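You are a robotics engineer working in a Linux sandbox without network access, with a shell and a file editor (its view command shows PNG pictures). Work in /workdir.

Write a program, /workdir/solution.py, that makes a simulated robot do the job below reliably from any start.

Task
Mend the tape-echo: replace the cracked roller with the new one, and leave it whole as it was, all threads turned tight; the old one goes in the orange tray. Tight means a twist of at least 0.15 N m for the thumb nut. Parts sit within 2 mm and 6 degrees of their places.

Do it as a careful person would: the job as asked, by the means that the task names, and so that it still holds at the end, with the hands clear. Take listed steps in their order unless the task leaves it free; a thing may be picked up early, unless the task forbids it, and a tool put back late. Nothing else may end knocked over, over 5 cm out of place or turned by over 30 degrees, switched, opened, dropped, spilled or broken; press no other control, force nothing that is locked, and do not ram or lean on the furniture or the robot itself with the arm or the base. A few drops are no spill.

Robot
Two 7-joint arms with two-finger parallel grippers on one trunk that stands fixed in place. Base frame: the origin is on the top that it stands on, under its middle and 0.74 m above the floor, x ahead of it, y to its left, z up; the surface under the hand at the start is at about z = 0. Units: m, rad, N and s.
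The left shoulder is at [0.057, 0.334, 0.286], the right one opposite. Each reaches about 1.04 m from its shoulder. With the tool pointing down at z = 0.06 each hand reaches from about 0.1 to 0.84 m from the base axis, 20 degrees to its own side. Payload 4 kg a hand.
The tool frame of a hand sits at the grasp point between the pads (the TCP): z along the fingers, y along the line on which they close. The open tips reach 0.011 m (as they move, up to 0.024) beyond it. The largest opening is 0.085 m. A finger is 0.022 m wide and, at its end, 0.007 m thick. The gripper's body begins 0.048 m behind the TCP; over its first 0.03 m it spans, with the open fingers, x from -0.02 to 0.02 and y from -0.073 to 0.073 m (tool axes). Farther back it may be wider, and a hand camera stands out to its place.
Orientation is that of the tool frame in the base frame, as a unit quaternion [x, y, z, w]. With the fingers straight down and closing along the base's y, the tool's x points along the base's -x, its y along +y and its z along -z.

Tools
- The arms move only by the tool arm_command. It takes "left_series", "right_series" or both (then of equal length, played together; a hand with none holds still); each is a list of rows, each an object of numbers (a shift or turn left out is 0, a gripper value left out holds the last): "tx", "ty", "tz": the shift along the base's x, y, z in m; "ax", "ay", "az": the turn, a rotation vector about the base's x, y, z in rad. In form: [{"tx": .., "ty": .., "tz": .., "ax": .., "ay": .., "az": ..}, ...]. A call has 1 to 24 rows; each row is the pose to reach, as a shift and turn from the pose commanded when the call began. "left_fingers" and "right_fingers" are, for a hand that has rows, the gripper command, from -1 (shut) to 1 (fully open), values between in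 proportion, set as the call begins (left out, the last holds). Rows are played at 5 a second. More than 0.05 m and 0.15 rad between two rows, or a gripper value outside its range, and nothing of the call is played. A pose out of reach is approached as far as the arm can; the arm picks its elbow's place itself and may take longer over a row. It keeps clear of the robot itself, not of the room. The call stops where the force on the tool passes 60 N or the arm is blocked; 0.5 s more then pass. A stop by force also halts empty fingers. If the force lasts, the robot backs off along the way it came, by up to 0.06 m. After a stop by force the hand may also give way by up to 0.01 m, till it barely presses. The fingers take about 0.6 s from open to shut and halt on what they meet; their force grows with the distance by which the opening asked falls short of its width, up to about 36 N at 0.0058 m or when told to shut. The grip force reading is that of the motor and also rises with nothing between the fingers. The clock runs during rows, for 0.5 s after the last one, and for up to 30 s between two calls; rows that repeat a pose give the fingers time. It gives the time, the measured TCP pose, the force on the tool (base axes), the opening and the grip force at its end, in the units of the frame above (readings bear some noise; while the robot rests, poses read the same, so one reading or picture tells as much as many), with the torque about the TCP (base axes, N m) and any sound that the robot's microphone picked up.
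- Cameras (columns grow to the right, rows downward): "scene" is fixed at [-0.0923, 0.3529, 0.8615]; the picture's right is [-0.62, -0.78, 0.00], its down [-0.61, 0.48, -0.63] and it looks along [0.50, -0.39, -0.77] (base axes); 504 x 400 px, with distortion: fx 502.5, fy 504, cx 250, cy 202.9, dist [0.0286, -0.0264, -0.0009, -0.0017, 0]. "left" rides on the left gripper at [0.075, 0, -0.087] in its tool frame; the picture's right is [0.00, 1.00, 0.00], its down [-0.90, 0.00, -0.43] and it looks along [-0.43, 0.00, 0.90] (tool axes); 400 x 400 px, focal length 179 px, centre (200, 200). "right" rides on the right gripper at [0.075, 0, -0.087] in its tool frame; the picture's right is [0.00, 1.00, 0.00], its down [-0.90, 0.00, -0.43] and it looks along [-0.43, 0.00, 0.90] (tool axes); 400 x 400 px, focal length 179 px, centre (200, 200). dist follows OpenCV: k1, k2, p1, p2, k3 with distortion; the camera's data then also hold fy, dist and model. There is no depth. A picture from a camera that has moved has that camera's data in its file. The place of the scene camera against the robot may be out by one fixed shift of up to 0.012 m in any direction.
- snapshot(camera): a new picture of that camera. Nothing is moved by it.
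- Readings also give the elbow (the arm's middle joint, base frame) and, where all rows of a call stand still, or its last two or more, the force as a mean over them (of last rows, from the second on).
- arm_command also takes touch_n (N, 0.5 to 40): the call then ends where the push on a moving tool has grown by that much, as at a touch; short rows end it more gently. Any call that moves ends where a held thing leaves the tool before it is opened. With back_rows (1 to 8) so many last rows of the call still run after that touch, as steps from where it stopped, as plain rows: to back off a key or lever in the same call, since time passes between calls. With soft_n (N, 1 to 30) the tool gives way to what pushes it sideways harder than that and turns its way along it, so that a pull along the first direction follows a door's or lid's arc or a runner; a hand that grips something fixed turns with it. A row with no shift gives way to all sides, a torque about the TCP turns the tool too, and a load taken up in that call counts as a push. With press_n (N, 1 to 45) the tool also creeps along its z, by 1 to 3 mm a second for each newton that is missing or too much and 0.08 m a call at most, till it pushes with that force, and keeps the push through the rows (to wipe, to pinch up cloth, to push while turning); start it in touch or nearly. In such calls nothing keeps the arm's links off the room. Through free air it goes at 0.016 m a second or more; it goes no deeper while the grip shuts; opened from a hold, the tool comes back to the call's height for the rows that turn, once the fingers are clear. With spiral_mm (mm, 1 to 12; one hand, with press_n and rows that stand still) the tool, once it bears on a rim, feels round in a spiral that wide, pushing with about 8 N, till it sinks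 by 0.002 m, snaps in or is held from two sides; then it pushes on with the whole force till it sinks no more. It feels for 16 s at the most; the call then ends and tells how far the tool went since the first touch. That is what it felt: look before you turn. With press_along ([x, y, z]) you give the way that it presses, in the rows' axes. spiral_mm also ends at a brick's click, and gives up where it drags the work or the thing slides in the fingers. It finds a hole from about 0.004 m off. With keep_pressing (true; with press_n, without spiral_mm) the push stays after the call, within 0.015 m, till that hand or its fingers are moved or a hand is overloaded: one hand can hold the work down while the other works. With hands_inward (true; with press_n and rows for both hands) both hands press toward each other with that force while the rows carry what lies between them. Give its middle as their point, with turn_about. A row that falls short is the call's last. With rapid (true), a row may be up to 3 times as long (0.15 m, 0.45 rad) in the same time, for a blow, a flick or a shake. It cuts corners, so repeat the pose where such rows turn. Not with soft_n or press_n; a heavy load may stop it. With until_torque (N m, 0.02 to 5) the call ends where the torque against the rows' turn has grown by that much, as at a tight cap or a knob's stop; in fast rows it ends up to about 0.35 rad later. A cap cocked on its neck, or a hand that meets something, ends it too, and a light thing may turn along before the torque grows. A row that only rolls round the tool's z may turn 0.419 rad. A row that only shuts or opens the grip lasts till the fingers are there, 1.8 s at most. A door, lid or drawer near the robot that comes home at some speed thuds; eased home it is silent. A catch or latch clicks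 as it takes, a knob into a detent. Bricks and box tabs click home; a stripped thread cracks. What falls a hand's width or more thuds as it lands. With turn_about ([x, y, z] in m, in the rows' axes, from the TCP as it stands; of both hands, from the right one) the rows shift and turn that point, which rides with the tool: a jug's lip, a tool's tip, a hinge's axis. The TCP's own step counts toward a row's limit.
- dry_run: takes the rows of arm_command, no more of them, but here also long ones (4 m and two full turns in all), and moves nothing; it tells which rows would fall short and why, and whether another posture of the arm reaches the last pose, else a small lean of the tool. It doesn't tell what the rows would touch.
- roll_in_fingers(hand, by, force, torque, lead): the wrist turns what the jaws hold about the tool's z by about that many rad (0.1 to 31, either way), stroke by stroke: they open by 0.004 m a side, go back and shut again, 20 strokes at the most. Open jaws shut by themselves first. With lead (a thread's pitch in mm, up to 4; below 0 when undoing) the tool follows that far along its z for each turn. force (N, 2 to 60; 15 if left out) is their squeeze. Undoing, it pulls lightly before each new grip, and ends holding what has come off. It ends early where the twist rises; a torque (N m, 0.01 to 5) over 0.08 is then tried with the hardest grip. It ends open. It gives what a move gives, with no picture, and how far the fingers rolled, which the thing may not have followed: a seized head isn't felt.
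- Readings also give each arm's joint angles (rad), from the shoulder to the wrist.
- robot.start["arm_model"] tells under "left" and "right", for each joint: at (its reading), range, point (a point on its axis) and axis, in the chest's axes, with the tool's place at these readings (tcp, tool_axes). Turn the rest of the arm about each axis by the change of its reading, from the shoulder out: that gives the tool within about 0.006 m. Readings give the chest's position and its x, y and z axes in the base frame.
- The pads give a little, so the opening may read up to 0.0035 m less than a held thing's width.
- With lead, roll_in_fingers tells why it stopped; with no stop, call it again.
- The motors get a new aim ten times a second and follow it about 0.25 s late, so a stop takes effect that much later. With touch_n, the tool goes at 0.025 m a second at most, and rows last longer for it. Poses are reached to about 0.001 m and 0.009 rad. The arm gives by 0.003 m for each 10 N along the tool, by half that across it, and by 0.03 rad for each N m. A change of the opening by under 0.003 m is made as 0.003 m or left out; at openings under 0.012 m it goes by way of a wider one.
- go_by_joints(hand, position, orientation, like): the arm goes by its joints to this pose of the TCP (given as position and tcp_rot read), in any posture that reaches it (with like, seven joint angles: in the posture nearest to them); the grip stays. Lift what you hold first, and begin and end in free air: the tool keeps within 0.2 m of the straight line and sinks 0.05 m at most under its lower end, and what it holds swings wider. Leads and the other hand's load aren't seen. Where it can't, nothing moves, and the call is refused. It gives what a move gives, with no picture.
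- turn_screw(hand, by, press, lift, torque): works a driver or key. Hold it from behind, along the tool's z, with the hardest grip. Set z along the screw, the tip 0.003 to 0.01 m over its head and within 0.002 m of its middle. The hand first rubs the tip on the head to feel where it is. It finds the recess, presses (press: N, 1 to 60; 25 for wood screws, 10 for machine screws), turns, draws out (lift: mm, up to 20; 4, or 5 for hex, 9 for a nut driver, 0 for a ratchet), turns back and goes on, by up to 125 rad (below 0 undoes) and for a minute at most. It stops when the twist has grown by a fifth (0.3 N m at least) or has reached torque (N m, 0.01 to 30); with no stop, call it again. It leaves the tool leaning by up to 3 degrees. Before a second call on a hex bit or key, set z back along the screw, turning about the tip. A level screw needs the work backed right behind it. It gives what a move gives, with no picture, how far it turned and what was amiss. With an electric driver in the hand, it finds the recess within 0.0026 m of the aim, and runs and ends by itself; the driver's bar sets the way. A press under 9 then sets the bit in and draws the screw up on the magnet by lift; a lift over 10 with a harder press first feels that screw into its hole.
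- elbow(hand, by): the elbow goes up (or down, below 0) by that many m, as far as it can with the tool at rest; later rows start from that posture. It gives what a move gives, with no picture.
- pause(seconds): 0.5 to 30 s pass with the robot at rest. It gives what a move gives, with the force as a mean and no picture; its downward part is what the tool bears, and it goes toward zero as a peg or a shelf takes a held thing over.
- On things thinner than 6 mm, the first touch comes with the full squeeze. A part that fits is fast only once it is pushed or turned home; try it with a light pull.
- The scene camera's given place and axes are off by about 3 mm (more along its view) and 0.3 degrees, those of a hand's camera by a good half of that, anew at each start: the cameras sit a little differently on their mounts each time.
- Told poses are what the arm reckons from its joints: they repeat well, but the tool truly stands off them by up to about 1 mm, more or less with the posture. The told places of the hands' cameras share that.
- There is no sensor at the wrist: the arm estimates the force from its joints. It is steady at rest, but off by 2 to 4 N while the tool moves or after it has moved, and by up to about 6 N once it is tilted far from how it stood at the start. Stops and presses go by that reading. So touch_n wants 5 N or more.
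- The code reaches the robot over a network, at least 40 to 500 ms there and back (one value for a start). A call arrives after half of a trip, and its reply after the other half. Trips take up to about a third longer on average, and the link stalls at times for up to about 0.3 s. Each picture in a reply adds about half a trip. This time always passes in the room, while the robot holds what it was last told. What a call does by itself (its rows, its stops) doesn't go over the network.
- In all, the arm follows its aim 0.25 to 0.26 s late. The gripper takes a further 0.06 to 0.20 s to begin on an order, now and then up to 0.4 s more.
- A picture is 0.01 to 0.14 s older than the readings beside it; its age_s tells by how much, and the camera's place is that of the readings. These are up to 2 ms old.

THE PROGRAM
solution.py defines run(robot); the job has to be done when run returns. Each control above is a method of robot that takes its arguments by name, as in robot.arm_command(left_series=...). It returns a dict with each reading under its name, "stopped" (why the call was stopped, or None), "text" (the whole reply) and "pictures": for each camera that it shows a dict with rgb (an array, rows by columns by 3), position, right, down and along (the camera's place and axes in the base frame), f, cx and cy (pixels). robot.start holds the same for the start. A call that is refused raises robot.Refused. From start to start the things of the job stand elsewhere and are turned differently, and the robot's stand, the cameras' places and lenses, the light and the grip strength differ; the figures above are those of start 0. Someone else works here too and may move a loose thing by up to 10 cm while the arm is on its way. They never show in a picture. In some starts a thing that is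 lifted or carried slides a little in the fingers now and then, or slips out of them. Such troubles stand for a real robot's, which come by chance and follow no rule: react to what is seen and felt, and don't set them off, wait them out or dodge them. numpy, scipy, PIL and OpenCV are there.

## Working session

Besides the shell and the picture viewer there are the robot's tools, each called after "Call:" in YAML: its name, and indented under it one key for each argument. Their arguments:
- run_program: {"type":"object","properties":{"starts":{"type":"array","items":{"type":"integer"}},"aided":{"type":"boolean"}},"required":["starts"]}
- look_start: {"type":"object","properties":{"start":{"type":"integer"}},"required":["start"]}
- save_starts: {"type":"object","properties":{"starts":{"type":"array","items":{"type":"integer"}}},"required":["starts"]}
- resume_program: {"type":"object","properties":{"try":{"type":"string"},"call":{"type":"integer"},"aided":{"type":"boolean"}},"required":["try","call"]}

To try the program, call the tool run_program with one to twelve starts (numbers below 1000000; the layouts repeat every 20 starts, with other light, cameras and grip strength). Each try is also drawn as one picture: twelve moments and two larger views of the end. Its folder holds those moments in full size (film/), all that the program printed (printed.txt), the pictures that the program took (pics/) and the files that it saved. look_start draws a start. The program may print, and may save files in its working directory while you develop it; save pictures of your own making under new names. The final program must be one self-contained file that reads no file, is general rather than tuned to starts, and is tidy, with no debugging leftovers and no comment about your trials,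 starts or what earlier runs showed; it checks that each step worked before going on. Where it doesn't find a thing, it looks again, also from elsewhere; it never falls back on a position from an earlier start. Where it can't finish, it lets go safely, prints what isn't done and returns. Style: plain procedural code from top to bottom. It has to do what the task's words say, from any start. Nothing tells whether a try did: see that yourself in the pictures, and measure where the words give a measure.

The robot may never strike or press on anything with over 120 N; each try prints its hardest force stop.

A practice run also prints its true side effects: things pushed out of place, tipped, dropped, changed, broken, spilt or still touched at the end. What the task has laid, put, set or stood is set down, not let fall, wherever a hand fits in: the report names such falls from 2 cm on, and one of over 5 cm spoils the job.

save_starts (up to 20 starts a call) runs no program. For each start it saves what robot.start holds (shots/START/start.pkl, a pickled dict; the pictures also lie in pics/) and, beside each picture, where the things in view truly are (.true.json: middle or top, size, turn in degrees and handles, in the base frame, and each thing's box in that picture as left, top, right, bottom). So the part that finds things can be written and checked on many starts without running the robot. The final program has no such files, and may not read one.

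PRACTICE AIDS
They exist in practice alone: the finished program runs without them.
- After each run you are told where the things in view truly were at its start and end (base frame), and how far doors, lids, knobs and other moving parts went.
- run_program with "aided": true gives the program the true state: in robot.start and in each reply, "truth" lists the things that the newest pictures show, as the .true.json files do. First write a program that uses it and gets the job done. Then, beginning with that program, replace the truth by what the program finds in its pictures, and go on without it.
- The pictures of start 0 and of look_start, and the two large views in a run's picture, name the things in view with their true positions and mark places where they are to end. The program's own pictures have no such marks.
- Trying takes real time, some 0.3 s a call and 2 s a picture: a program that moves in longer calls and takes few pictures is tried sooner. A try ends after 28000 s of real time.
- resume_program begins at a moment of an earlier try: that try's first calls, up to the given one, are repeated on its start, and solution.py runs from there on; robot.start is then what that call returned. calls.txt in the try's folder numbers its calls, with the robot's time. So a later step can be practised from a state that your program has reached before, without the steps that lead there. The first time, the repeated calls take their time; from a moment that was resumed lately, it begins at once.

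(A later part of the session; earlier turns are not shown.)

Call:
run_program:
  starts: [40,41,43,44,46,47,49,50,51,52,53,54]
  aided: true

```text
start 40: the program ran to its end; ended at 628 s after 395 calls; force stops 0; side effects: none; picture: runs/016_start40/film.png
truly, at the start (base frame, m): new roller middle [0.368, 0.181, 0.015], turned -14.0 degrees; head cover middle [0.263, 0.02, 0.079], turned -90.0 degrees; thumb nut middle [0.263, 0.102, 0.105], turned -90.0 degrees; thumb nut middle [0.263, -0.062, 0.105], turned -90.0 degrees; orange tray top [0.37, -0.205, 0.013], turned -90.0 degrees; echo blend knob middle [0.334, -0.05, 0.067], turned to 0.0 degrees (shut -135.0, open 135.0); echo speed knob middle [0.334, 0.02, 0.067], turned to 0.0 degrees (shut -135.0, open 135.0); echo repeats knob middle [0.334, 0.09, 0.067], turned to 0.0 degrees (shut -135.0, open 135.0); leaflet middle [0.554, -0.048, 0.133], turned -88.0 degrees; scrap tray middle [0.37, -0.205, 0.021], turned -90.0 degrees; tape echo middle [0.275, 0.02, 0.06], turned -90.0 degrees; green parts board middle [0.285, 0.02, 0.005], turned -90.0 degrees
truly, at the end (base frame, m): head cover middle [0.262, 0.02, 0.079], turned -90.0 degrees; thumb nut middle [0.262, 0.102, 0.105], turned -124.0 degrees; thumb nut middle [0.241, -0.149, 0.021], turned -31.0 degrees; cracked roller middle [0.371, -0.204, 0.019], turned -63.0 degrees; orange tray top [0.37, -0.206, 0.013], turned -90.0 degrees; echo repeats knob middle [0.333, 0.09, 0.067], turned to -0.0 degrees (shut -135.0, open 135.0); echo speed knob middle [0.333, 0.02, 0.067], turned to -0.0 degrees (shut -135.0, open 135.0); tape echo middle [0.274, 0.02, 0.06], turned -90.0 degrees; echo blend knob middle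 [0.333, -0.05, 0.067], turned to -0.0 degrees (shut -135.0, open 135.0); green parts board middle [0.285, 0.02, 0.005], turned -90.0 degrees; leaflet middle [0.554, -0.048, 0.133], turned -88.0 degrees; scrap tray middle [0.37, -0.206, 0.021], turned -90.0 degrees
truly, parts that move: echo blend knob turns from -135 (shut) to 135 (open) degrees: 0 at the start, 0 to 0 on the way, -0 at the end; echo speed knob turns from -135 (shut) to 135 (open) degrees: 0 at the start, 0 to 0 on the way, -0 at the end; echo repeats knob turns from -135 (shut) to 135 (open) degrees: 0 at the start, 0 to 0 on the way, -0 at the end
Mishap: the left nut slipped out of the fingers.
Mishap: the right nut slipped out of the fingers.
Mishap: the fingers lost their hold on the right nut.
Mishap: the arm did not get there (out of reach).
Mishap: the arm did not get there (out of reach).
GAVE UP take the right nut off
Mishap: the cap slipped out of the fingers.
Mishap: the new roller slipped out of the fingers.
Mishap: the spacer slipped out of the fingers.
Mishap: the left nut slipped out of the fingers.
The echo is mended.
calls 383 clock 628.1

start 41: the program ran to its end; ended at 725 s after 487 calls; force stops 0; side effects: none; picture: runs/016_start41/film.png
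truly, at the start (base frame, m): new roller middle [0.404, 0.07, 0.015], turned -63.0 degrees; head cover middle [0.263, -0.03, 0.079], turned -90.0 degrees; thumb nut middle [0.263, 0.052, 0.105], turned -90.0 degrees; thumb nut middle [0.263, -0.112, 0.105], turned -90.0 degrees; orange tray top [0.37, -0.255, 0.013], turned -90.0 degrees; echo repeats knob middle [0.334, 0.04, 0.067], turned to 0.0 degrees (shut -135.0, open 135.0); leaflet middle [0.562, -0.04, 0.133], turned -92.0 degrees; echo speed knob middle [0.334, -0.03, 0.067], turned to 0.0 degrees (shut -135.0, open 135.0); scrap tray middle [0.37, -0.255, 0.021], turned -90.0 degrees; echo blend knob middle [0.334, -0.1, 0.067], turned to 0.0 degrees (shut -135.0, open 135.0); tape echo middle [0.275, -0.03, 0.06], turned -90.0 degrees; green parts board middle [0.285, -0.03, 0.005], turned -90.0 degrees; drum key middle [0.779, 0.299, 0.066], turned -70.0 degrees
truly, at the end (base frame, m): new roller middle [0.256, -0.076, 0.07], turned -83.0 degrees; head cover middle [0.263, -0.031, 0.079], turned -90.0 degrees; thumb nut middle [0.263, 0.051, 0.105], turned -38.0 degrees; thumb nut middle [0.21, -0.116, 0.066], turned 47.0 degrees; cracked roller middle [0.369, -0.254, 0.019], turned -72.0 degrees; orange tray top [0.37, -0.256, 0.013], turned -90.0 degrees; echo blend knob middle [0.334, -0.101, 0.067], turned to 0.0 degrees (shut -135.0, open 135.0); echo speed knob middle [0.334, -0.031, 0.067], turned to 0.0 degrees (shut -135.0, open 135.0); tape echo middle [0.275, -0.031, 0.06], turned -90.0 degrees; green parts board middle [0.285, -0.031, 0.005], turned -90.0 degrees; echo repeats knob middle [0.334, 0.039, 0.067], turned to 0.0 degrees (shut -135.0, open 135.0); scrap tray middle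 [0.37, -0.256, 0.021], turned -90.0 degrees; leaflet middle [0.562, -0.04, 0.133], turned -92.0 degrees
truly, parts that move: echo repeats knob turns from -135 (shut) to 135 (open) degrees: 0 at the start, 0 to 0 on the way, 0 at the end; echo speed knob turns from -135 (shut) to 135 (open) degrees: 0 at the start, 0 to 0 on the way, 0 at the end; echo blend knob turns from -135 (shut) to 135 (open) degrees: 0 at the start, 0 to 0 on the way, 0 at the end
Mishap: the right nut slipped out of the fingers.
Mishap: the cover slipped out of the fingers.
Mishap: the cap slipped out of the fingers.
Mishap: the spacer slipped out of the fingers.
Mishap: the fingers met something over the spacer.
Mishap: the new roller slipped out of the fingers.
Mishap: the spacer slipped out of the fingers.
Mishap: the cap slipped out of the fingers.
Mishap: the right nut did not catch its thread.
Mishap: the right nut slipped out of the fingers.
Mishap: the right nut did not catch its thread.
Mishap: the right nut did not catch its thread.
GAVE UP screw the right nut on
The echo is mended.
calls 471 clock 724.6

start 43: the program ran to its end; ended at 836 s after 408 calls; force stops 0; side effects: none; picture: runs/016_start43/film.png
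truly, at the start (base frame, m): new roller middle [0.344, 0.244, 0.015], turned -5.0 degrees; head cover middle [0.263, 0.07, 0.079], turned -90.0 degrees; thumb nut middle [0.263, 0.152, 0.105], turned -90.0 degrees; thumb nut middle [0.263, -0.012, 0.105], turned -90.0 degrees; orange tray top [0.37, -0.155, 0.013], turned -90.0 degrees; echo repeats knob middle [0.334, 0.14, 0.067], turned to 0.0 degrees (shut -135.0, open 135.0); echo speed knob middle [0.334, 0.07, 0.067], turned to 0.0 degrees (shut -135.0, open 135.0); echo blend knob middle [0.334, 0.0, 0.067], turned to 0.0 degrees (shut -135.0, open 135.0); leaflet middle [0.56, 0.044, 0.133], turned -88.0 degrees; tape echo middle [0.275, 0.07, 0.06], turned -90.0 degrees; green parts board middle [0.285, 0.07, 0.005], turned -90.0 degrees; scrap tray middle [0.37, -0.155, 0.021], turned -90.0 degrees
truly, at the end (base frame, m): head cover middle [0.265, 0.069, 0.079], turned -90.0 degrees; thumb nut middle [0.264, 0.152, 0.105], turned -166.0 degrees; thumb nut middle [0.263, -0.012, 0.105], turned 148.0 degrees; cracked roller middle [0.371, -0.156, 0.019], turned -63.0 degrees; orange tray top [0.37, -0.156, 0.013], turned -90.0 degrees; echo blend knob middle [0.334, -0.001, 0.067], turned to -0.0 degrees (shut -135.0, open 135.0); echo speed knob middle [0.335, 0.069, 0.067], turned to -0.0 degrees (shut -135.0, open 135.0); tape echo middle [0.276, 0.07, 0.06], turned -90.0 degrees; echo repeats knob middle [0.335, 0.139, 0.067], turned to -0.0 degrees (shut -135.0, open 135.0); green parts board middle [0.285, 0.069, 0.005], turned -90.0 degrees; scrap tray middle [0.37, -0.156, 0.021], turned -90.0 degrees; leaflet middle [0.56, 0.044, 0.133], turned -88.0 degrees
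truly, parts that move: echo repeats knob turns from -135 (shut) to 135 (open) degrees: 0 at the start, 0 to 0 on the way, -0 at the end; echo speed knob turns from -135 (shut) to 135 (open) degrees: 0 at the start, 0 to 0 on the way, -0 at the end; echo blend knob turns from -135 (shut) to 135 (open) degrees: 0 at the start, 0 to 0 on the way, -0 at the end
Mishap: the right nut slipped out of the fingers.
Mishap: the cap slipped out of the fingers.
Mishap: the spacer slipped out of the fingers.
Mishap: the cap slipped out of the fingers.
Mishap: the cover slipped out of the fingers.
Mishap: the left nut slipped out of the fingers.
The echo is mended.
calls 396 clock 835.7

start 44: the program ran to its end; ended at 741 s after 452 calls; force stops 0; side effects: none; picture: runs/016_start44/film.png
truly, at the start (base frame, m): new roller middle [0.462, 0.171, 0.015], turned 36.0 degrees; head cover middle [0.313, 0.07, 0.079], turned -90.0 degrees; thumb nut middle [0.313, 0.152, 0.105], turned -90.0 degrees; thumb nut middle [0.313, -0.012, 0.105], turned -90.0 degrees; orange tray top [0.42, -0.155, 0.013], turned -90.0 degrees; echo blend knob middle [0.384, 0.0, 0.067], turned to 0.0 degrees (shut -135.0, open 135.0); scrap tray middle [0.42, -0.155, 0.021], turned -90.0 degrees; echo speed knob middle [0.384, 0.07, 0.067], turned to 0.0 degrees (shut -135.0, open 135.0); leaflet middle [0.597, 0.04, 0.133], turned -89.0 degrees; echo repeats knob middle [0.384, 0.14, 0.067], turned to 0.0 degrees (shut -135.0, open 135.0); tape echo middle [0.325, 0.07, 0.06], turned -90.0 degrees; drum key middle [0.829, 0.399, 0.066], turned -70.0 degrees; green parts board middle [0.335, 0.07, 0.005], turned -90.0 degrees; drum tension gauge middle [0.86, 0.26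, 0.112], turned -90.0 degrees
truly, at the end (base frame, m): head cover middle [0.313, 0.07, 0.079], turned -90.0 degrees; thumb nut middle [0.313, 0.153, 0.105], turned -17.0 degrees; thumb nut middle [0.283, -0.037, 0.068], turned -147.0 degrees; cracked roller middle [0.419, -0.154, 0.019], turned -155.0 degrees; orange tray top [0.419, -0.155, 0.013], turned -90.0 degrees; echo blend knob middle [0.384, 0.0, 0.067], turned to -0.0 degrees (shut -135.0, open 135.0); echo speed knob middle [0.384, 0.07, 0.067], turned to -0.0 degrees (shut -135.0, open 135.0); tape echo middle [0.325, 0.071, 0.06], turned -90.0 degrees; green parts board middle [0.335, 0.07, 0.005], turned -90.0 degrees; scrap tray middle [0.419, -0.155, 0.021], turned -90.0 degrees; leaflet middle [0.597, 0.04, 0.133], turned -89.0 degrees
truly, parts that move: echo blend knob turns from -135 (shut) to 135 (open) degrees: 0 at the start, 0 to 0 on the way, -0 at the end; echo speed knob turns from -135 (shut) to 135 (open) degrees: 0 at the start, 0 to 0 on the way, -0 at the end; echo repeats knob turns from -135 (shut) to 135 (open) degrees: 0 at the start, 0 to 0 on the way, -0 at the end
Mishap: the right nut slipped out of the fingers.
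Mishap: the cover slipped out of the fingers.
Mishap: the spacer slipped out of the fingers.
Mishap: the old roller slipped out of the fingers.
Mishap: the spacer slipped out of the fingers.
Mishap: the cap slipped out of the fingers.
Mishap: the cover slipped out of the fingers.
Mishap: the left nut slipped out of the fingers.
Mishap: the right nut slipped out of the fingers.
Mishap: the fingers met something over the right nut.
Mishap: the fingers met something over the right nut.
Mishap: the fingers met something over the right nut.
GAVE UP screw the right nut on
The echo is mended.
calls 434 clock 741.3

start 46: the program ran to its end; ended at 759 s after 564 calls; force stops 0; side effects: none; picture: runs/016_start46/film.png
truly, at the start (base frame, m): new roller middle [0.449, 0.188, 0.015], turned 109.0 degrees; head cover middle [0.313, 0.07, 0.079], turned -90.0 degrees; thumb nut middle [0.313, 0.152, 0.105], turned -90.0 degrees; thumb nut middle [0.313, -0.012, 0.105], turned -90.0 degrees; orange tray top [0.42, -0.155, 0.013], turned -90.0 degrees; echo blend knob middle [0.384, 0.0, 0.067], turned to 0.0 degrees (shut -135.0, open 135.0); echo speed knob middle [0.384, 0.07, 0.067], turned to 0.0 degrees (shut -135.0, open 135.0); echo repeats knob middle [0.384, 0.14, 0.067], turned to 0.0 degrees (shut -135.0, open 135.0); scrap tray middle [0.42, -0.155, 0.021], turned -90.0 degrees; tape echo middle [0.325, 0.07, 0.06], turned -90.0 degrees; leaflet middle [0.603, 0.031, 0.133], turned -87.0 degrees; green parts board middle [0.335, 0.07, 0.005], turned -90.0 degrees
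truly, at the end (base frame, m): head cover middle [0.312, 0.069, 0.079], turned -90.0 degrees; thumb nut middle [0.258, 0.149, 0.066], turned 167.0 degrees; thumb nut middle [0.261, 0.022, 0.071], turned -124.0 degrees; cracked roller middle [0.421, -0.155, 0.019], turned -1.0 degrees; orange tray top [0.42, -0.155, 0.013], turned -90.0 degrees; echo speed knob middle [0.383, 0.07, 0.067], turned to -0.0 degrees (shut -135.0, open 135.0); echo repeats knob middle [0.383, 0.14, 0.067], turned to -0.0 degrees (shut -135.0, open 135.0); tape echo middle [0.324, 0.07, 0.06], turned -90.0 degrees; echo blend knob middle [0.383, 0.0, 0.067], turned to -0.0 degrees (shut -135.0, open 135.0); green parts board middle [0.335, 0.07, 0.005], turned -90.0 degrees; scrap tray middle [0.42, -0.155, 0.021], turned -90.0 degrees; leaflet middle [0.603, 0.031, 0.133], turned -87.0 degrees
truly, parts that move: echo blend knob turns from -135 (shut) to 135 (open) degrees: 0 at the start, 0 to 0 on the way, -0 at the end; echo speed knob turns from -135 (shut) to 135 (open) degrees: 0 at the start, 0 to 0 on the way, -0 at the end; echo repeats knob turns from -135 (shut) to 135 (open) degrees: 0 at the start, 0 to 0 on the way, -0 at the end
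Mishap: the left nut slipped out of the fingers.
Mishap: the left nut slipped out of the fingers.
Mishap: the right nut slipped out of the fingers.
Mishap: the cover slipped out of the fingers.
Mishap: the cap slipped out of the fingers.
Mishap: the spacer slipped out of the fingers.
Mishap: the spacer slipped out of the fingers.
Mishap: the fingers met something over the spacer.
Mishap: the old roller slipped out of the fingers.
Mishap: the new roller slipped out of the fingers.
Mishap: the spacer slipped out of the fingers.
Mishap: the cap slipped out of the fingers.
Mishap: the left nut slipped out of the fingers.
Mishap: the left nut did not catch its thread.
Mishap: the left nut did not catch its thread.
Mishap: the left nut did not catch its thread.
GAVE UP screw the left nut on
Mishap: the right nut slipped out of the fingers.
Mishap: the right nut slipped out of the fingers.
Mishap: the fingers missed the right nut.
Mishap: the fingers missed the right nut.
GAVE UP screw the right nut on
The echo is mended.
calls 542 clock 759.4

start 47: the program ran to its end; ended at 666 s after 390 calls; force stops 0; side effects: none; picture: runs/016_start47/film.png
truly, at the start (base frame, m): new roller middle [0.442, 0.121, 0.015], turned -23.0 degrees; head cover middle [0.313, 0.07, 0.079], turned -90.0 degrees; thumb nut middle [0.313, 0.152, 0.105], turned -90.0 degrees; thumb nut middle [0.313, -0.012, 0.105], turned -90.0 degrees; orange tray top [0.42, -0.155, 0.013], turned -90.0 degrees; echo blend knob middle [0.384, 0.0, 0.067], turned to 0.0 degrees (shut -135.0, open 135.0); scrap tray middle [0.42, -0.155, 0.021], turned -90.0 degrees; echo speed knob middle [0.384, 0.07, 0.067], turned to 0.0 degrees (shut -135.0, open 135.0); leaflet middle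 [0.606, 0.029, 0.133], turned -88.0 degrees; echo repeats knob middle [0.384, 0.14, 0.067], turned to 0.0 degrees (shut -135.0, open 135.0); tape echo middle [0.325, 0.07, 0.06], turned -90.0 degrees; green parts board middle [0.335, 0.07, 0.005], turned -90.0 degrees
truly, at the end (base frame, m): head cover middle [0.312, 0.065, 0.094], turned -90.0 degrees; thumb nut middle [0.26, 0.129, 0.066], turned -78.0 degrees; thumb nut middle [0.258, -0.011, 0.066], turned 110.0 degrees; cracked roller middle [0.419, -0.155, 0.019], turned -62.0 degrees; orange tray top [0.42, -0.156, 0.013], turned -90.0 degrees; scrap tray middle [0.42, -0.156, 0.021], turned -90.0 degrees; echo blend knob middle [0.383, 0.0, 0.067], turned to -0.0 degrees (shut -135.0, open 135.0); leaflet middle [0.606, 0.029, 0.133], turned -88.0 degrees; tape echo middle [0.324, 0.07, 0.06], turned -90.0 degrees; green parts board middle [0.335, 0.07, 0.005], turned -90.0 degrees; echo repeats knob middle [0.382, 0.14, 0.067], turned to -0.0 degrees (shut -135.0, open 135.0)
truly, parts that move: echo blend knob turns from -135 (shut) to 135 (open) degrees: 0 at the start, 0 to 0 on the way, -0 at the end; echo speed knob turns from -135 (shut) to 135 (open) degrees: 0 at the start, 0 to 0 on the way, -0 at the end; echo repeats knob turns from -135 (shut) to 135 (open) degrees: 0 at the start, 0 to 0 on the way, -0 at the end
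Mishap: the left nut slipped out of the fingers.
Mishap: the cap slipped out of the fingers.
Mishap: the spacer slipped out of the fingers.
Mishap: the fingers met something over the spacer.
Mishap: the new roller slipped out of the fingers.
Mishap: the cap slipped out of the fingers.
Mishap: the cover slipped out of the fingers.
Mishap: the fingers missed the cover.
Mishap: the cover is not in its seat.
Mishap: the cover was not found.
GAVE UP put the cover back
Stopped: cover. Not done: put the cover back, screw the left nut on, screw the right nut on.
calls 378 clock 666.1

start 49: the program ran to its end; ended at 355 s after 148 calls; force stops 0; side effects: none; picture: runs/016_start49/film.png
truly, at the start (base frame, m): new roller middle [0.389, 0.229, 0.015], turned 12.0 degrees; head cover middle [0.263, 0.02, 0.079], turned -90.0 degrees; thumb nut middle [0.263, 0.102, 0.105], turned -90.0 degrees; thumb nut middle [0.263, -0.062, 0.105], turned -90.0 degrees; orange tray top [0.37, -0.205, 0.013], turned -90.0 degrees; echo repeats knob middle [0.334, 0.09, 0.067], turned to 0.0 degrees (shut -135.0, open 135.0); echo blend knob middle [0.334, -0.05, 0.067], turned to 0.0 degrees (shut -135.0, open 135.0); echo speed knob middle [0.334, 0.02, 0.067], turned to 0.0 degrees (shut -135.0, open 135.0); scrap tray middle [0.37, -0.205, 0.021], turned -90.0 degrees; leaflet middle [0.545, 0.055, 0.133], turned -90.0 degrees; tape echo middle [0.275, 0.02, 0.06], turned -90.0 degrees; green parts board middle [0.285, 0.02, 0.005], turned -90.0 degrees
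truly, at the end (base frame, m): new roller middle [0.389, 0.229, 0.015], turned 12.0 degrees; head cover middle [0.253, -0.034, 0.091], turned -105.0 degrees; thumb nut middle [0.207, 0.1, 0.066], turned 107.0 degrees; thumb nut middle [0.319, -0.177, 0.021], turned -171.0 degrees; orange tray top [0.372, -0.205, 0.013], turned -91.0 degrees; echo repeats knob middle [0.333, 0.09, 0.067], turned to -0.0 degrees (shut -135.0, open 135.0); leaflet middle [0.545, 0.055, 0.133], turned -90.0 degrees; echo speed knob middle [0.333, 0.02, 0.067], turned to -0.0 degrees (shut -135.0, open 135.0); tape echo middle [0.274, 0.02, 0.06], turned -90.0 degrees; green parts board middle [0.285, 0.02, 0.005], turned -90.0 degrees; echo blend knob middle [0.333, -0.05, 0.067], turned to -0.0 degrees (shut -135.0, open 135.0)
truly, parts that move: echo repeats knob turns from -135 (shut) to 135 (open) degrees: 0 at the start, 0 to 0 on the way, -0 at the end; echo blend knob turns from -135 (shut) to 135 (open) degrees: 0 at the start, 0 to 0 on the way, -0 at the end; echo speed knob turns from -135 (shut) to 135 (open) degrees: 0 at the start, 0 to 0 on the way, -0 at the end
Mishap: the right nut slipped out of the fingers.
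Mishap: the fingers lost their hold on the right nut.
Mishap: the arm did not get there (out of reach).
Mishap: the arm did not get there (out of reach).
GAVE UP take the right nut off
Mishap: the cover slipped out of the fingers.
Mishap: the cover was not found.
GAVE UP take the cover off
Stopped: cover. Not done: take the cover off, take the cap off, take the spacer off, put the cracked roller in the tray, put the new roller on, put the spacer back, press the cap on, put the cover back, screw the left nut on, screw the right nut on.
calls 144 clock 355.1

start 50: the program ran to its end; ended at 869 s after 508 calls; force stops 0; side effects: none; picture: runs/016_start50/film.png
truly, at the start (base frame, m): new roller middle [0.447, 0.125, 0.015], turned 146.0 degrees; head cover middle [0.313, 0.07, 0.079], turned -90.0 degrees; thumb nut middle [0.313, 0.152, 0.105], turned -90.0 degrees; thumb nut middle [0.313, -0.012, 0.105], turned -90.0 degrees; orange tray top [0.42, -0.155, 0.013], turned -90.0 degrees; echo repeats knob middle [0.384, 0.14, 0.067], turned to 0.0 degrees (shut -135.0, open 135.0); echo speed knob middle [0.384, 0.07, 0.067], turned to 0.0 degrees (shut -135.0, open 135.0); echo blend knob middle [0.384, 0.0, 0.067], turned to 0.0 degrees (shut -135.0, open 135.0); leaflet middle [0.615, 0.036, 0.133], turned -91.0 degrees; tape echo middle [0.325, 0.07, 0.06], turned -90.0 degrees; green parts board middle [0.335, 0.07, 0.005], turned -90.0 degrees; scrap tray middle [0.42, -0.155, 0.021], turned -90.0 degrees; drum tension gauge middle [0.86, 0.26, 0.112], turned -90.0 degrees; drum key middle [0.829, 0.399, 0.066], turned -70.0 degrees
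truly, at the end (base frame, m): head cover middle [0.313, 0.069, 0.079], turned -90.0 degrees; thumb nut middle [0.258, 0.154, 0.066], turned 17.0 degrees; thumb nut middle [0.258, -0.01, 0.066], turned 165.0 degrees; cracked roller middle [0.421, -0.155, 0.019], turned -103.0 degrees; orange tray top [0.42, -0.156, 0.013], turned -90.0 degrees; echo blend knob middle [0.384, 0.0, 0.067], turned to -0.0 degrees (shut -135.0, open 135.0); tape echo middle [0.324, 0.07, 0.06], turned -90.0 degrees; echo repeats knob middle [0.383, 0.14, 0.067], turned to -0.0 degrees (shut -135.0, open 135.0); green parts board middle [0.335, 0.07, 0.005], turned -90.0 degrees; scrap tray middle [0.42, -0.156, 0.021], turned -90.0 degrees; leaflet middle [0.615, 0.036, 0.133], turned -91.0 degrees
truly, parts that move: echo repeats knob turns from -135 (shut) to 135 (open) degrees: 0 at the start, 0 to 0 on the way, -0 at the end; echo speed knob turns from -135 (shut) to 135 (open) degrees: 0 at the start, 0 to 0 on the way, -0 at the end; echo blend knob turns from -135 (shut) to 135 (open) degrees: 0 at the start, 0 to 0 on the way, -0 at the end
Mishap: the left nut slipped out of the fingers.
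Mishap: the right nut slipped out of the fingers.
Mishap: the old roller slipped out of the fingers.
Mishap: the new roller slipped out of the fingers.
Mishap: the fingers met something over the new roller.
Mishap: the left nut did not catch its thread.
Mishap: the left nut slipped out of the fingers.
Mishap: the left nut did not catch its thread.
Mishap: the left nut did not catch its thread.
GAVE UP screw the left nut on
Mishap: the right nut slipped out of the fingers.
Mishap: the right nut did not catch its thread.
Mishap: the right nut did not catch its thread.
Mishap: the right nut did not catch its thread.
GAVE UP screw the right nut on
The echo is mended.
calls 496 clock 869.0

start 51: the program ran to its end; ended at 342 s after 137 calls; force stops 0; side effects: none; picture: runs/016_start51/film.png
truly, at the start (base frame, m): new roller middle [0.461, 0.033, 0.015], turned -145.0 degrees; head cover middle [0.313, -0.08, 0.079], turned -90.0 degrees; thumb nut middle [0.313, 0.002, 0.105], turned -90.0 degrees; thumb nut middle [0.313, -0.162, 0.105], turned -90.0 degrees; orange tray top [0.42, -0.305, 0.013], turned -90.0 degrees; echo repeats knob middle [0.384, -0.01, 0.067], turned to 0.0 degrees (shut -135.0, open 135.0); echo speed knob middle [0.384, -0.08, 0.067], turned to 0.0 degrees (shut -135.0, open 135.0); leaflet middle [0.615, -0.038, 0.133], turned -90.0 degrees; scrap tray middle [0.42, -0.305, 0.021], turned -90.0 degrees; echo blend knob middle [0.384, -0.15, 0.067], turned to 0.0 degrees (shut -135.0, open 135.0); tape echo middle [0.325, -0.08, 0.06], turned -90.0 degrees; green parts board middle [0.335, -0.08, 0.005], turned -90.0 degrees
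truly, at the end (base frame, m): new roller middle [0.461, 0.033, 0.015], turned -145.0 degrees; brass spacer middle [0.305, -0.125, 0.079], turned -90.0 degrees; head cover middle [0.251, 0.059, 0.068], turned -29.0 degrees; spindle cap middle [0.305, -0.125, 0.087], turned -90.0 degrees; thumb nut middle [0.258, 0.0, 0.066], turned -83.0 degrees; thumb nut middle [0.259, -0.16, 0.066], turned -64.0 degrees; cracked roller middle [0.305, -0.125, 0.07], turned -90.0 degrees; orange tray top [0.42, -0.305, 0.013], turned -90.0 degrees; scrap tray middle [0.42, -0.305, 0.021], turned -90.0 degrees; echo blend knob middle [0.383, -0.151, 0.067], turned to 0.0 degrees (shut -135.0, open 135.0); echo speed knob middle [0.383, -0.081, 0.067], turned to 0.0 degrees (shut -135.0, open 135.0); tape echo middle [0.324, -0.08, 0.06], turned -90.0 degrees; label feeder middle [0.156, 0.59, 0.038], turned -90.0 degrees; green parts board middle [0.335, -0.08, 0.005], turned -90.0 degrees; leaflet middle [0.615, -0.038, 0.133], turned -90.0 degrees; echo repeats knob middle [0.383, -0.011, 0.067], turned to 0.0 degrees (shut -135.0, open 135.0)
truly, parts that move: echo repeats knob turns from -135 (shut) to 135 (open) degrees: 0 at the start, 0 to 0 on the way, 0 at the end; echo speed knob turns from -135 (shut) to 135 (open) degrees: 0 at the start, 0 to 0 on the way, 0 at the end; echo blend knob turns from -135 (shut) to 135 (open) degrees: 0 at the start, 0 to 0 on the way, 0 at the end
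Mishap: the right nut slipped out of the fingers.
Mishap: the cover slipped out of the fingers.
Mishap: the cover was not found.
GAVE UP take the cover off
Stopped: cover. Not done: take the cover off, take the cap off, take the spacer off, put the cracked roller in the tray, put the new roller on, put the spacer back, press the cap on, put the cover back, screw the left nut on, screw the right nut on.
calls 133 clock 341.8

start 52: the program ran to its end; ended at 632 s after 385 calls; force stops 0; side effects: echo nut1 on the floor; picture: runs/016_start52/film.png
truly, at the start (base frame, m): new roller middle [0.42, 0.232, 0.015], turned -36.0 degrees; head cover middle [0.313, 0.07, 0.079], turned -90.0 degrees; thumb nut middle [0.313, 0.152, 0.105], turned -90.0 degrees; thumb nut middle [0.313, -0.012, 0.105], turned -90.0 degrees; orange tray top [0.42, -0.155, 0.013], turned -90.0 degrees; echo repeats knob middle [0.384, 0.14, 0.067], turned to 0.0 degrees (shut -135.0, open 135.0); echo blend knob middle [0.384, 0.0, 0.067], turned to 0.0 degrees (shut -135.0, open 135.0); echo speed knob middle [0.384, 0.07, 0.067], turned to 0.0 degrees (shut -135.0, open 135.0); scrap tray middle [0.42, -0.155, 0.021], turned -90.0 degrees; leaflet middle [0.607, 0.072, 0.133], turned -92.0 degrees; tape echo middle [0.325, 0.07, 0.06], turned -90.0 degrees; green parts board middle [0.335, 0.07, 0.005], turned -90.0 degrees
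truly, at the end (base frame, m): new roller middle [0.305, 0.024, 0.07], turned -98.0 degrees; brass spacer middle [0.305, 0.025, 0.079], turned -94.0 degrees; head cover middle [0.307, -0.156, 0.041], turned -149.0 degrees; spindle cap middle [0.305, 0.024, 0.087], turned -97.0 degrees; thumb nut middle [0.266, 0.151, 0.066], turned -58.0 degrees; cracked roller middle [0.423, -0.157, 0.019], turned -153.0 degrees; orange tray top [0.423, -0.159, 0.013], turned -90.0 degrees; echo repeats knob middle [0.382, 0.14, 0.067], turned to -0.0 degrees (shut -135.0, open 135.0); echo speed knob middle [0.383, 0.07, 0.067], turned to -0.0 degrees (shut -135.0, open 135.0); leaflet middle [0.607, 0.072, 0.133], turned -92.0 degrees; tape echo middle [0.324, 0.07, 0.06], turned -90.0 degrees; green parts board middle [0.335, 0.07, 0.005], turned -90.0 degrees; echo blend knob middle [0.383, 0.0, 0.067], turned to -0.0 degrees (shut -135.0, open 135.0); drum tension gauge middle [0.86, 0.26, 0.112], turned -90.0 degrees
truly, parts that move: echo repeats knob turns from -135 (shut) to 135 (open) degrees: 0 at the start, 0 to 0 on the way, -0 at the end; echo blend knob turns from -135 (shut) to 135 (open) degrees: 0 at the start, 0 to 0 on the way, -0 at the end; echo speed knob turns from -135 (shut) to 135 (open) degrees: 0 at the start, 0 to 0 on the way, -0 at the end
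Mishap: the left nut slipped out of the fingers.
Mishap: the right nut slipped out of the fingers.
Mishap: the fingers lost their hold on the right nut.
Mishap: the arm did not get there (out of reach).
Mishap: the arm did not get there (out of reach).
GAVE UP take the right nut off
Mishap: the cap slipped out of the fingers.
Mishap: the old roller slipped out of the fingers.
Mishap: the new roller slipped out of the fingers.
Mishap: the spacer slipped out of the fingers.
Mishap: the cap slipped out of the fingers.
Mishap: the cover slipped out of the fingers.
Mishap: the cover was not found.
GAVE UP put the cover back
Stopped: cover. Not done: put the cover back, screw the left nut on, screw the right nut on.
calls 369 clock 631.7

start 53: the program ran to its end; ended at 847 s after 531 calls; force stops 0; side effects: none; picture: runs/016_start53/film.png
truly, at the start (base frame, m): new roller middle [0.419, 0.155, 0.015], turned -47.0 degrees; head cover middle [0.263, 0.02, 0.079], turned -90.0 degrees; thumb nut middle [0.263, 0.102, 0.105], turned -90.0 degrees; thumb nut middle [0.263, -0.062, 0.105], turned -90.0 degrees; orange tray top [0.37, -0.205, 0.013], turned -90.0 degrees; echo blend knob middle [0.334, -0.05, 0.067], turned to 0.0 degrees (shut -135.0, open 135.0); echo repeats knob middle [0.334, 0.09, 0.067], turned to 0.0 degrees (shut -135.0, open 135.0); echo speed knob middle [0.334, 0.02, 0.067], turned to 0.0 degrees (shut -135.0, open 135.0); leaflet middle [0.557, -0.003, 0.133], turned -89.0 degrees; scrap tray middle [0.37, -0.205, 0.021], turned -90.0 degrees; tape echo middle [0.275, 0.02, 0.06], turned -90.0 degrees; drum key middle [0.779, 0.349, 0.066], turned -70.0 degrees; drum tension gauge middle [0.81, 0.21, 0.112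], turned -90.0 degrees; green parts board middle [0.285, 0.02, 0.005], turned -90.0 degrees
truly, at the end (base frame, m): head cover middle [0.262, 0.019, 0.079], turned -90.0 degrees; spindle cap middle [0.207, -0.017, 0.064], turned -151.0 degrees; thumb nut middle [0.208, 0.103, 0.066], turned 107.0 degrees; thumb nut middle [0.263, -0.062, 0.105], turned -37.0 degrees; echo blend knob middle [0.334, -0.05, 0.067], turned to 0.0 degrees (shut -135.0, open 135.0); tape echo middle [0.274, 0.02, 0.06], turned -90.0 degrees; green parts board middle [0.285, 0.02, 0.005], turned -90.0 degrees; scrap tray middle [0.37, -0.205, 0.021], turned -90.0 degrees; leaflet middle [0.557, -0.003, 0.133], turned -89.0 degrees
truly, parts that move: echo blend knob turns from -135 (shut) to 135 (open) degrees: 0 at the start, 0 to 0 on the way, 0 at the end; echo repeats knob turns from -135 (shut) to 135 (open) degrees: 0 at the start, 0 to 0 on the way, 0 at the end; echo speed knob turns from -135 (shut) to 135 (open) degrees: 0 at the start, 0 to 0 on the way, 0 at the end
Mishap: the left nut slipped out of the fingers.
Mishap: the spacer slipped out of the fingers.
Mishap: the old roller slipped out of the fingers.
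Mishap: the spacer slipped out of the fingers.
Mishap: the fingers met something over the spacer.
Mishap: the cap slipped out of the fingers.
Mishap: the cap did not snap home.
Mishap: the cap did not snap home.
Mishap: the cap did not snap home.
GAVE UP press the cap on
Mishap: the left nut slipped out of the fingers.
Mishap: the left nut did not catch its thread.
Mishap: the left nut did not catch its thread.
Mishap: the left nut did not catch its thread.
GAVE UP screw the left nut on
Mishap: the right nut slipped out of the fingers.
Mishap: the right nut slipped out of the fingers.
The echo is mended.
calls 517 clock 846.7

start 54: the program ran to its end; ended at 861 s after 441 calls; force stops 0; side effects: none; picture: runs/016_start54/film.png
truly, at the start (base frame, m): new roller middle [0.443, 0.119, 0.015], turned 93.0 degrees; head cover middle [0.313, 0.07, 0.079], turned -90.0 degrees; thumb nut middle [0.313, 0.152, 0.105], turned -90.0 degrees; thumb nut middle [0.313, -0.012, 0.105], turned -90.0 degrees; orange tray top [0.42, -0.155, 0.013], turned -90.0 degrees; echo blend knob middle [0.384, 0.0, 0.067], turned to 0.0 degrees (shut -135.0, open 135.0); scrap tray middle [0.42, -0.155, 0.021], turned -90.0 degrees; echo speed knob middle [0.384, 0.07, 0.067], turned to 0.0 degrees (shut -135.0, open 135.0); echo repeats knob middle [0.384, 0.14, 0.067], turned to 0.0 degrees (shut -135.0, open 135.0); tape echo middle [0.325, 0.07, 0.06], turned -90.0 degrees; leaflet middle [0.611, 0.124, 0.133], turned -91.0 degrees; green parts board middle [0.335, 0.07, 0.005], turned -90.0 degrees
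truly, at the end (base frame, m): head cover middle [0.311, 0.07, 0.079], turned -90.0 degrees; thumb nut middle [0.312, 0.152, 0.105], turned -162.0 degrees; thumb nut middle [0.312, -0.012, 0.105], turned -43.0 degrees; cracked roller middle [0.422, -0.155, 0.019], turned -63.0 degrees; orange tray top [0.42, -0.155, 0.013], turned -90.0 degrees; echo blend knob middle [0.383, 0.0, 0.067], turned to 0.0 degrees (shut -135.0, open 135.0); echo speed knob middle [0.383, 0.07, 0.067], turned to 0.0 degrees (shut -135.0, open 135.0); tape echo middle [0.324, 0.07, 0.06], turned -90.0 degrees; echo repeats knob middle [0.383, 0.14, 0.067], turned to 0.0 degrees (shut -135.0, open 135.0); green parts board middle [0.335, 0.07, 0.005], turned -90.0 degrees; scrap tray middle [0.42, -0.155, 0.021], turned -90.0 degrees; leaflet middle [0.611, 0.124, 0.133], turned -91.0 degrees
truly, parts that move: echo blend knob turns from -135 (shut) to 135 (open) degrees: 0 at the start, 0 to 0 on the way, 0 at the end; echo speed knob turns from -135 (shut) to 135 (open) degrees: 0 at the start, 0 to 0 on the way, 0 at the end; echo repeats knob turns from -135 (shut) to 135 (open) degrees: 0 at the start, 0 to 0 on the way, 0 at the end
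Mishap: the left nut slipped out of the fingers.
Mishap: the spacer slipped out of the fingers.
Mishap: the new roller slipped out of the fingers.
Mishap: the new roller slipped out of the fingers.
Mishap: the spacer slipped out of the fingers.
Mishap: the cap slipped out of the fingers.
Mishap: the left nut slipped out of the fingers.
Mishap: the right nut slipped out of the fingers.
The echo is mended.
calls 429 clock 861.2
```

```bash
cd /workdir; ls; wc -l core.py; cat lg.sh; cat x2.py
```

```text
core.py
core_v1.py
core_v2.py
dev.py
ds.pk
ds.py
e1.py
e2.py
e3.py
e4.py
e5.py
e6.py
e7.py
e8.py
e9.py
lg.sh
lib.py
mk.py
mock.py
mock2.py
mont.py
pics
pk.py
runs
shots
slides.py
solution.py
start0
t1.py
t10.py
t11.py
t12.py
t13.py
t14.py
t2.py
t3.py
t4.py
t5.py
t6.py
t7.py
t8.py
t9.py
tab.py
v
vis0.py
vis1.py
x1.py
x2.py
904 core.py
#!/bin/bash
# lg.sh RUN from to
awk -v a="$2" -v b="$3" '/^===/{p=($2>=a && $2<=b)} p' runs/$1/log.txt | sed "s/|[0-9]*\]/]/; s/arm_ //; s/'[a-z]*_fingers'/f/; s/'rapid': True/R/; s/half=[0-9.]* //; s/the commanded pose is now the measured one/CMD=MEAS/; s/, /,/g" | cut -c1-${4:-260}


# ---- fault injection: let go of the held part at a random row of a carry
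HAZARD = {'left nut': 0.05, 'right nut': 0.05, 'cover': 0.0, 'cap': 0.08, 'spacer': 0.08, 'old roller': 0.05, 'new roller': 0.07}
COVER_HAZARD = 0.04
MAX_CALLS, MAX_CLOCK = 800, 1700
_getattr = Proxy.__getattr__
KEYS = ('tx', 'ty', 'tz', 'ax', 'ay', 'az')

def inject(s, k):
    call = _getattr(s, k)
    if k != 'arm_command':
        return call
    def go(**kw):
        if 'rng' not in D:
            D['rng'] = np.random.default_rng(int(np.asarray(s.start['pictures']['left']['rgb']).sum())); D['dropped'] = set()
        name, h = job['held'], job['hand']
        rows = kw.get(h + '_series')
        if not name or D.get('step') in D['dropped'] or 'touch_n' in kw or 'press_n' in kw or h + '_fingers' in kw:
            return call(**kw)
        A = np.array([[r.get(q, 0) for q in KEYS] for r in rows])
        p = COVER_HAZARD if name == 'cover' else HAZARD[name]
        if np.abs(A[-1]).max() < 0.003 or D['rng'].random() > 1 - (1 - p) ** len(rows):
            return call(**kw)
        D['dropped'].add(D['step'])
        u = D['rng'].uniform(0.05, 0.9); n = len(rows)
        mk = lambda v, m: [dict(zip(KEYS, (v * (i + 1) / m).tolist())) for i in range(m)]
        opt = {'rapid': True} if kw.get('rapid') else {}
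        call(**{h + '_series': mk(A[-1] * u, int(np.ceil(n * u)))}, **opt)
        v = min(1 - u, 2 / n)
        log('DROP', name, D['step'], np.round(D['last'][h + '_position'], 3), 'echo', job['echo'].round(3))
        call(**{h + '_series': mk(A[-1] * v, 2), h + '_fingers': min(1, 2 * (PARTS[name]['width'] + 0.006) / WIDE - 1)}, **opt)
        r = dict(call(**{h + '_series': [{}] * 3, h + '_fingers': -1 if name != 'cover' else -0.2}))
        for cam in ('scene', h):
            T = s.robot.snapshot(camera=cam).get('truth') or []
            log('   LANDED', cam, [(t['name'], np.round(np.subtract(t['centre'], [*job['echo'][:2], 0]), 3).tolist(), t['tilt'], t['yaw']) for t in T if t['name'] == TRUE[name]])
        r['stopped'] = 'the held thing left the tool'
        return r
    return go
Proxy.__getattr__ = inject

def persist(step, arguments):
    for attempt in range(4):
        try:
            if attempt:
                recover()
            return step(*arguments)
        except Mishap as mishap:
            print(f'Mishap: {mishap}.')
            if 'not found' in str(mishap): break
        except Trouble as trouble:
            print(f'Trouble: {trouble}.'); break
    print('GAVE UP', D['step'])
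    if 'cover' in D['step'] or 'echo' in D['step']: raise Trouble('cover')
    recover()
    D.setdefault('lost', set()).add(arguments[0])

_bring = bring
def bring(name, deliver):
    if name not in D.get('lost', ()): _bring(name, deliver)
STEPS[:] = [tuple(bring if x is _bring else x for x in s) for s in STEPS]
```

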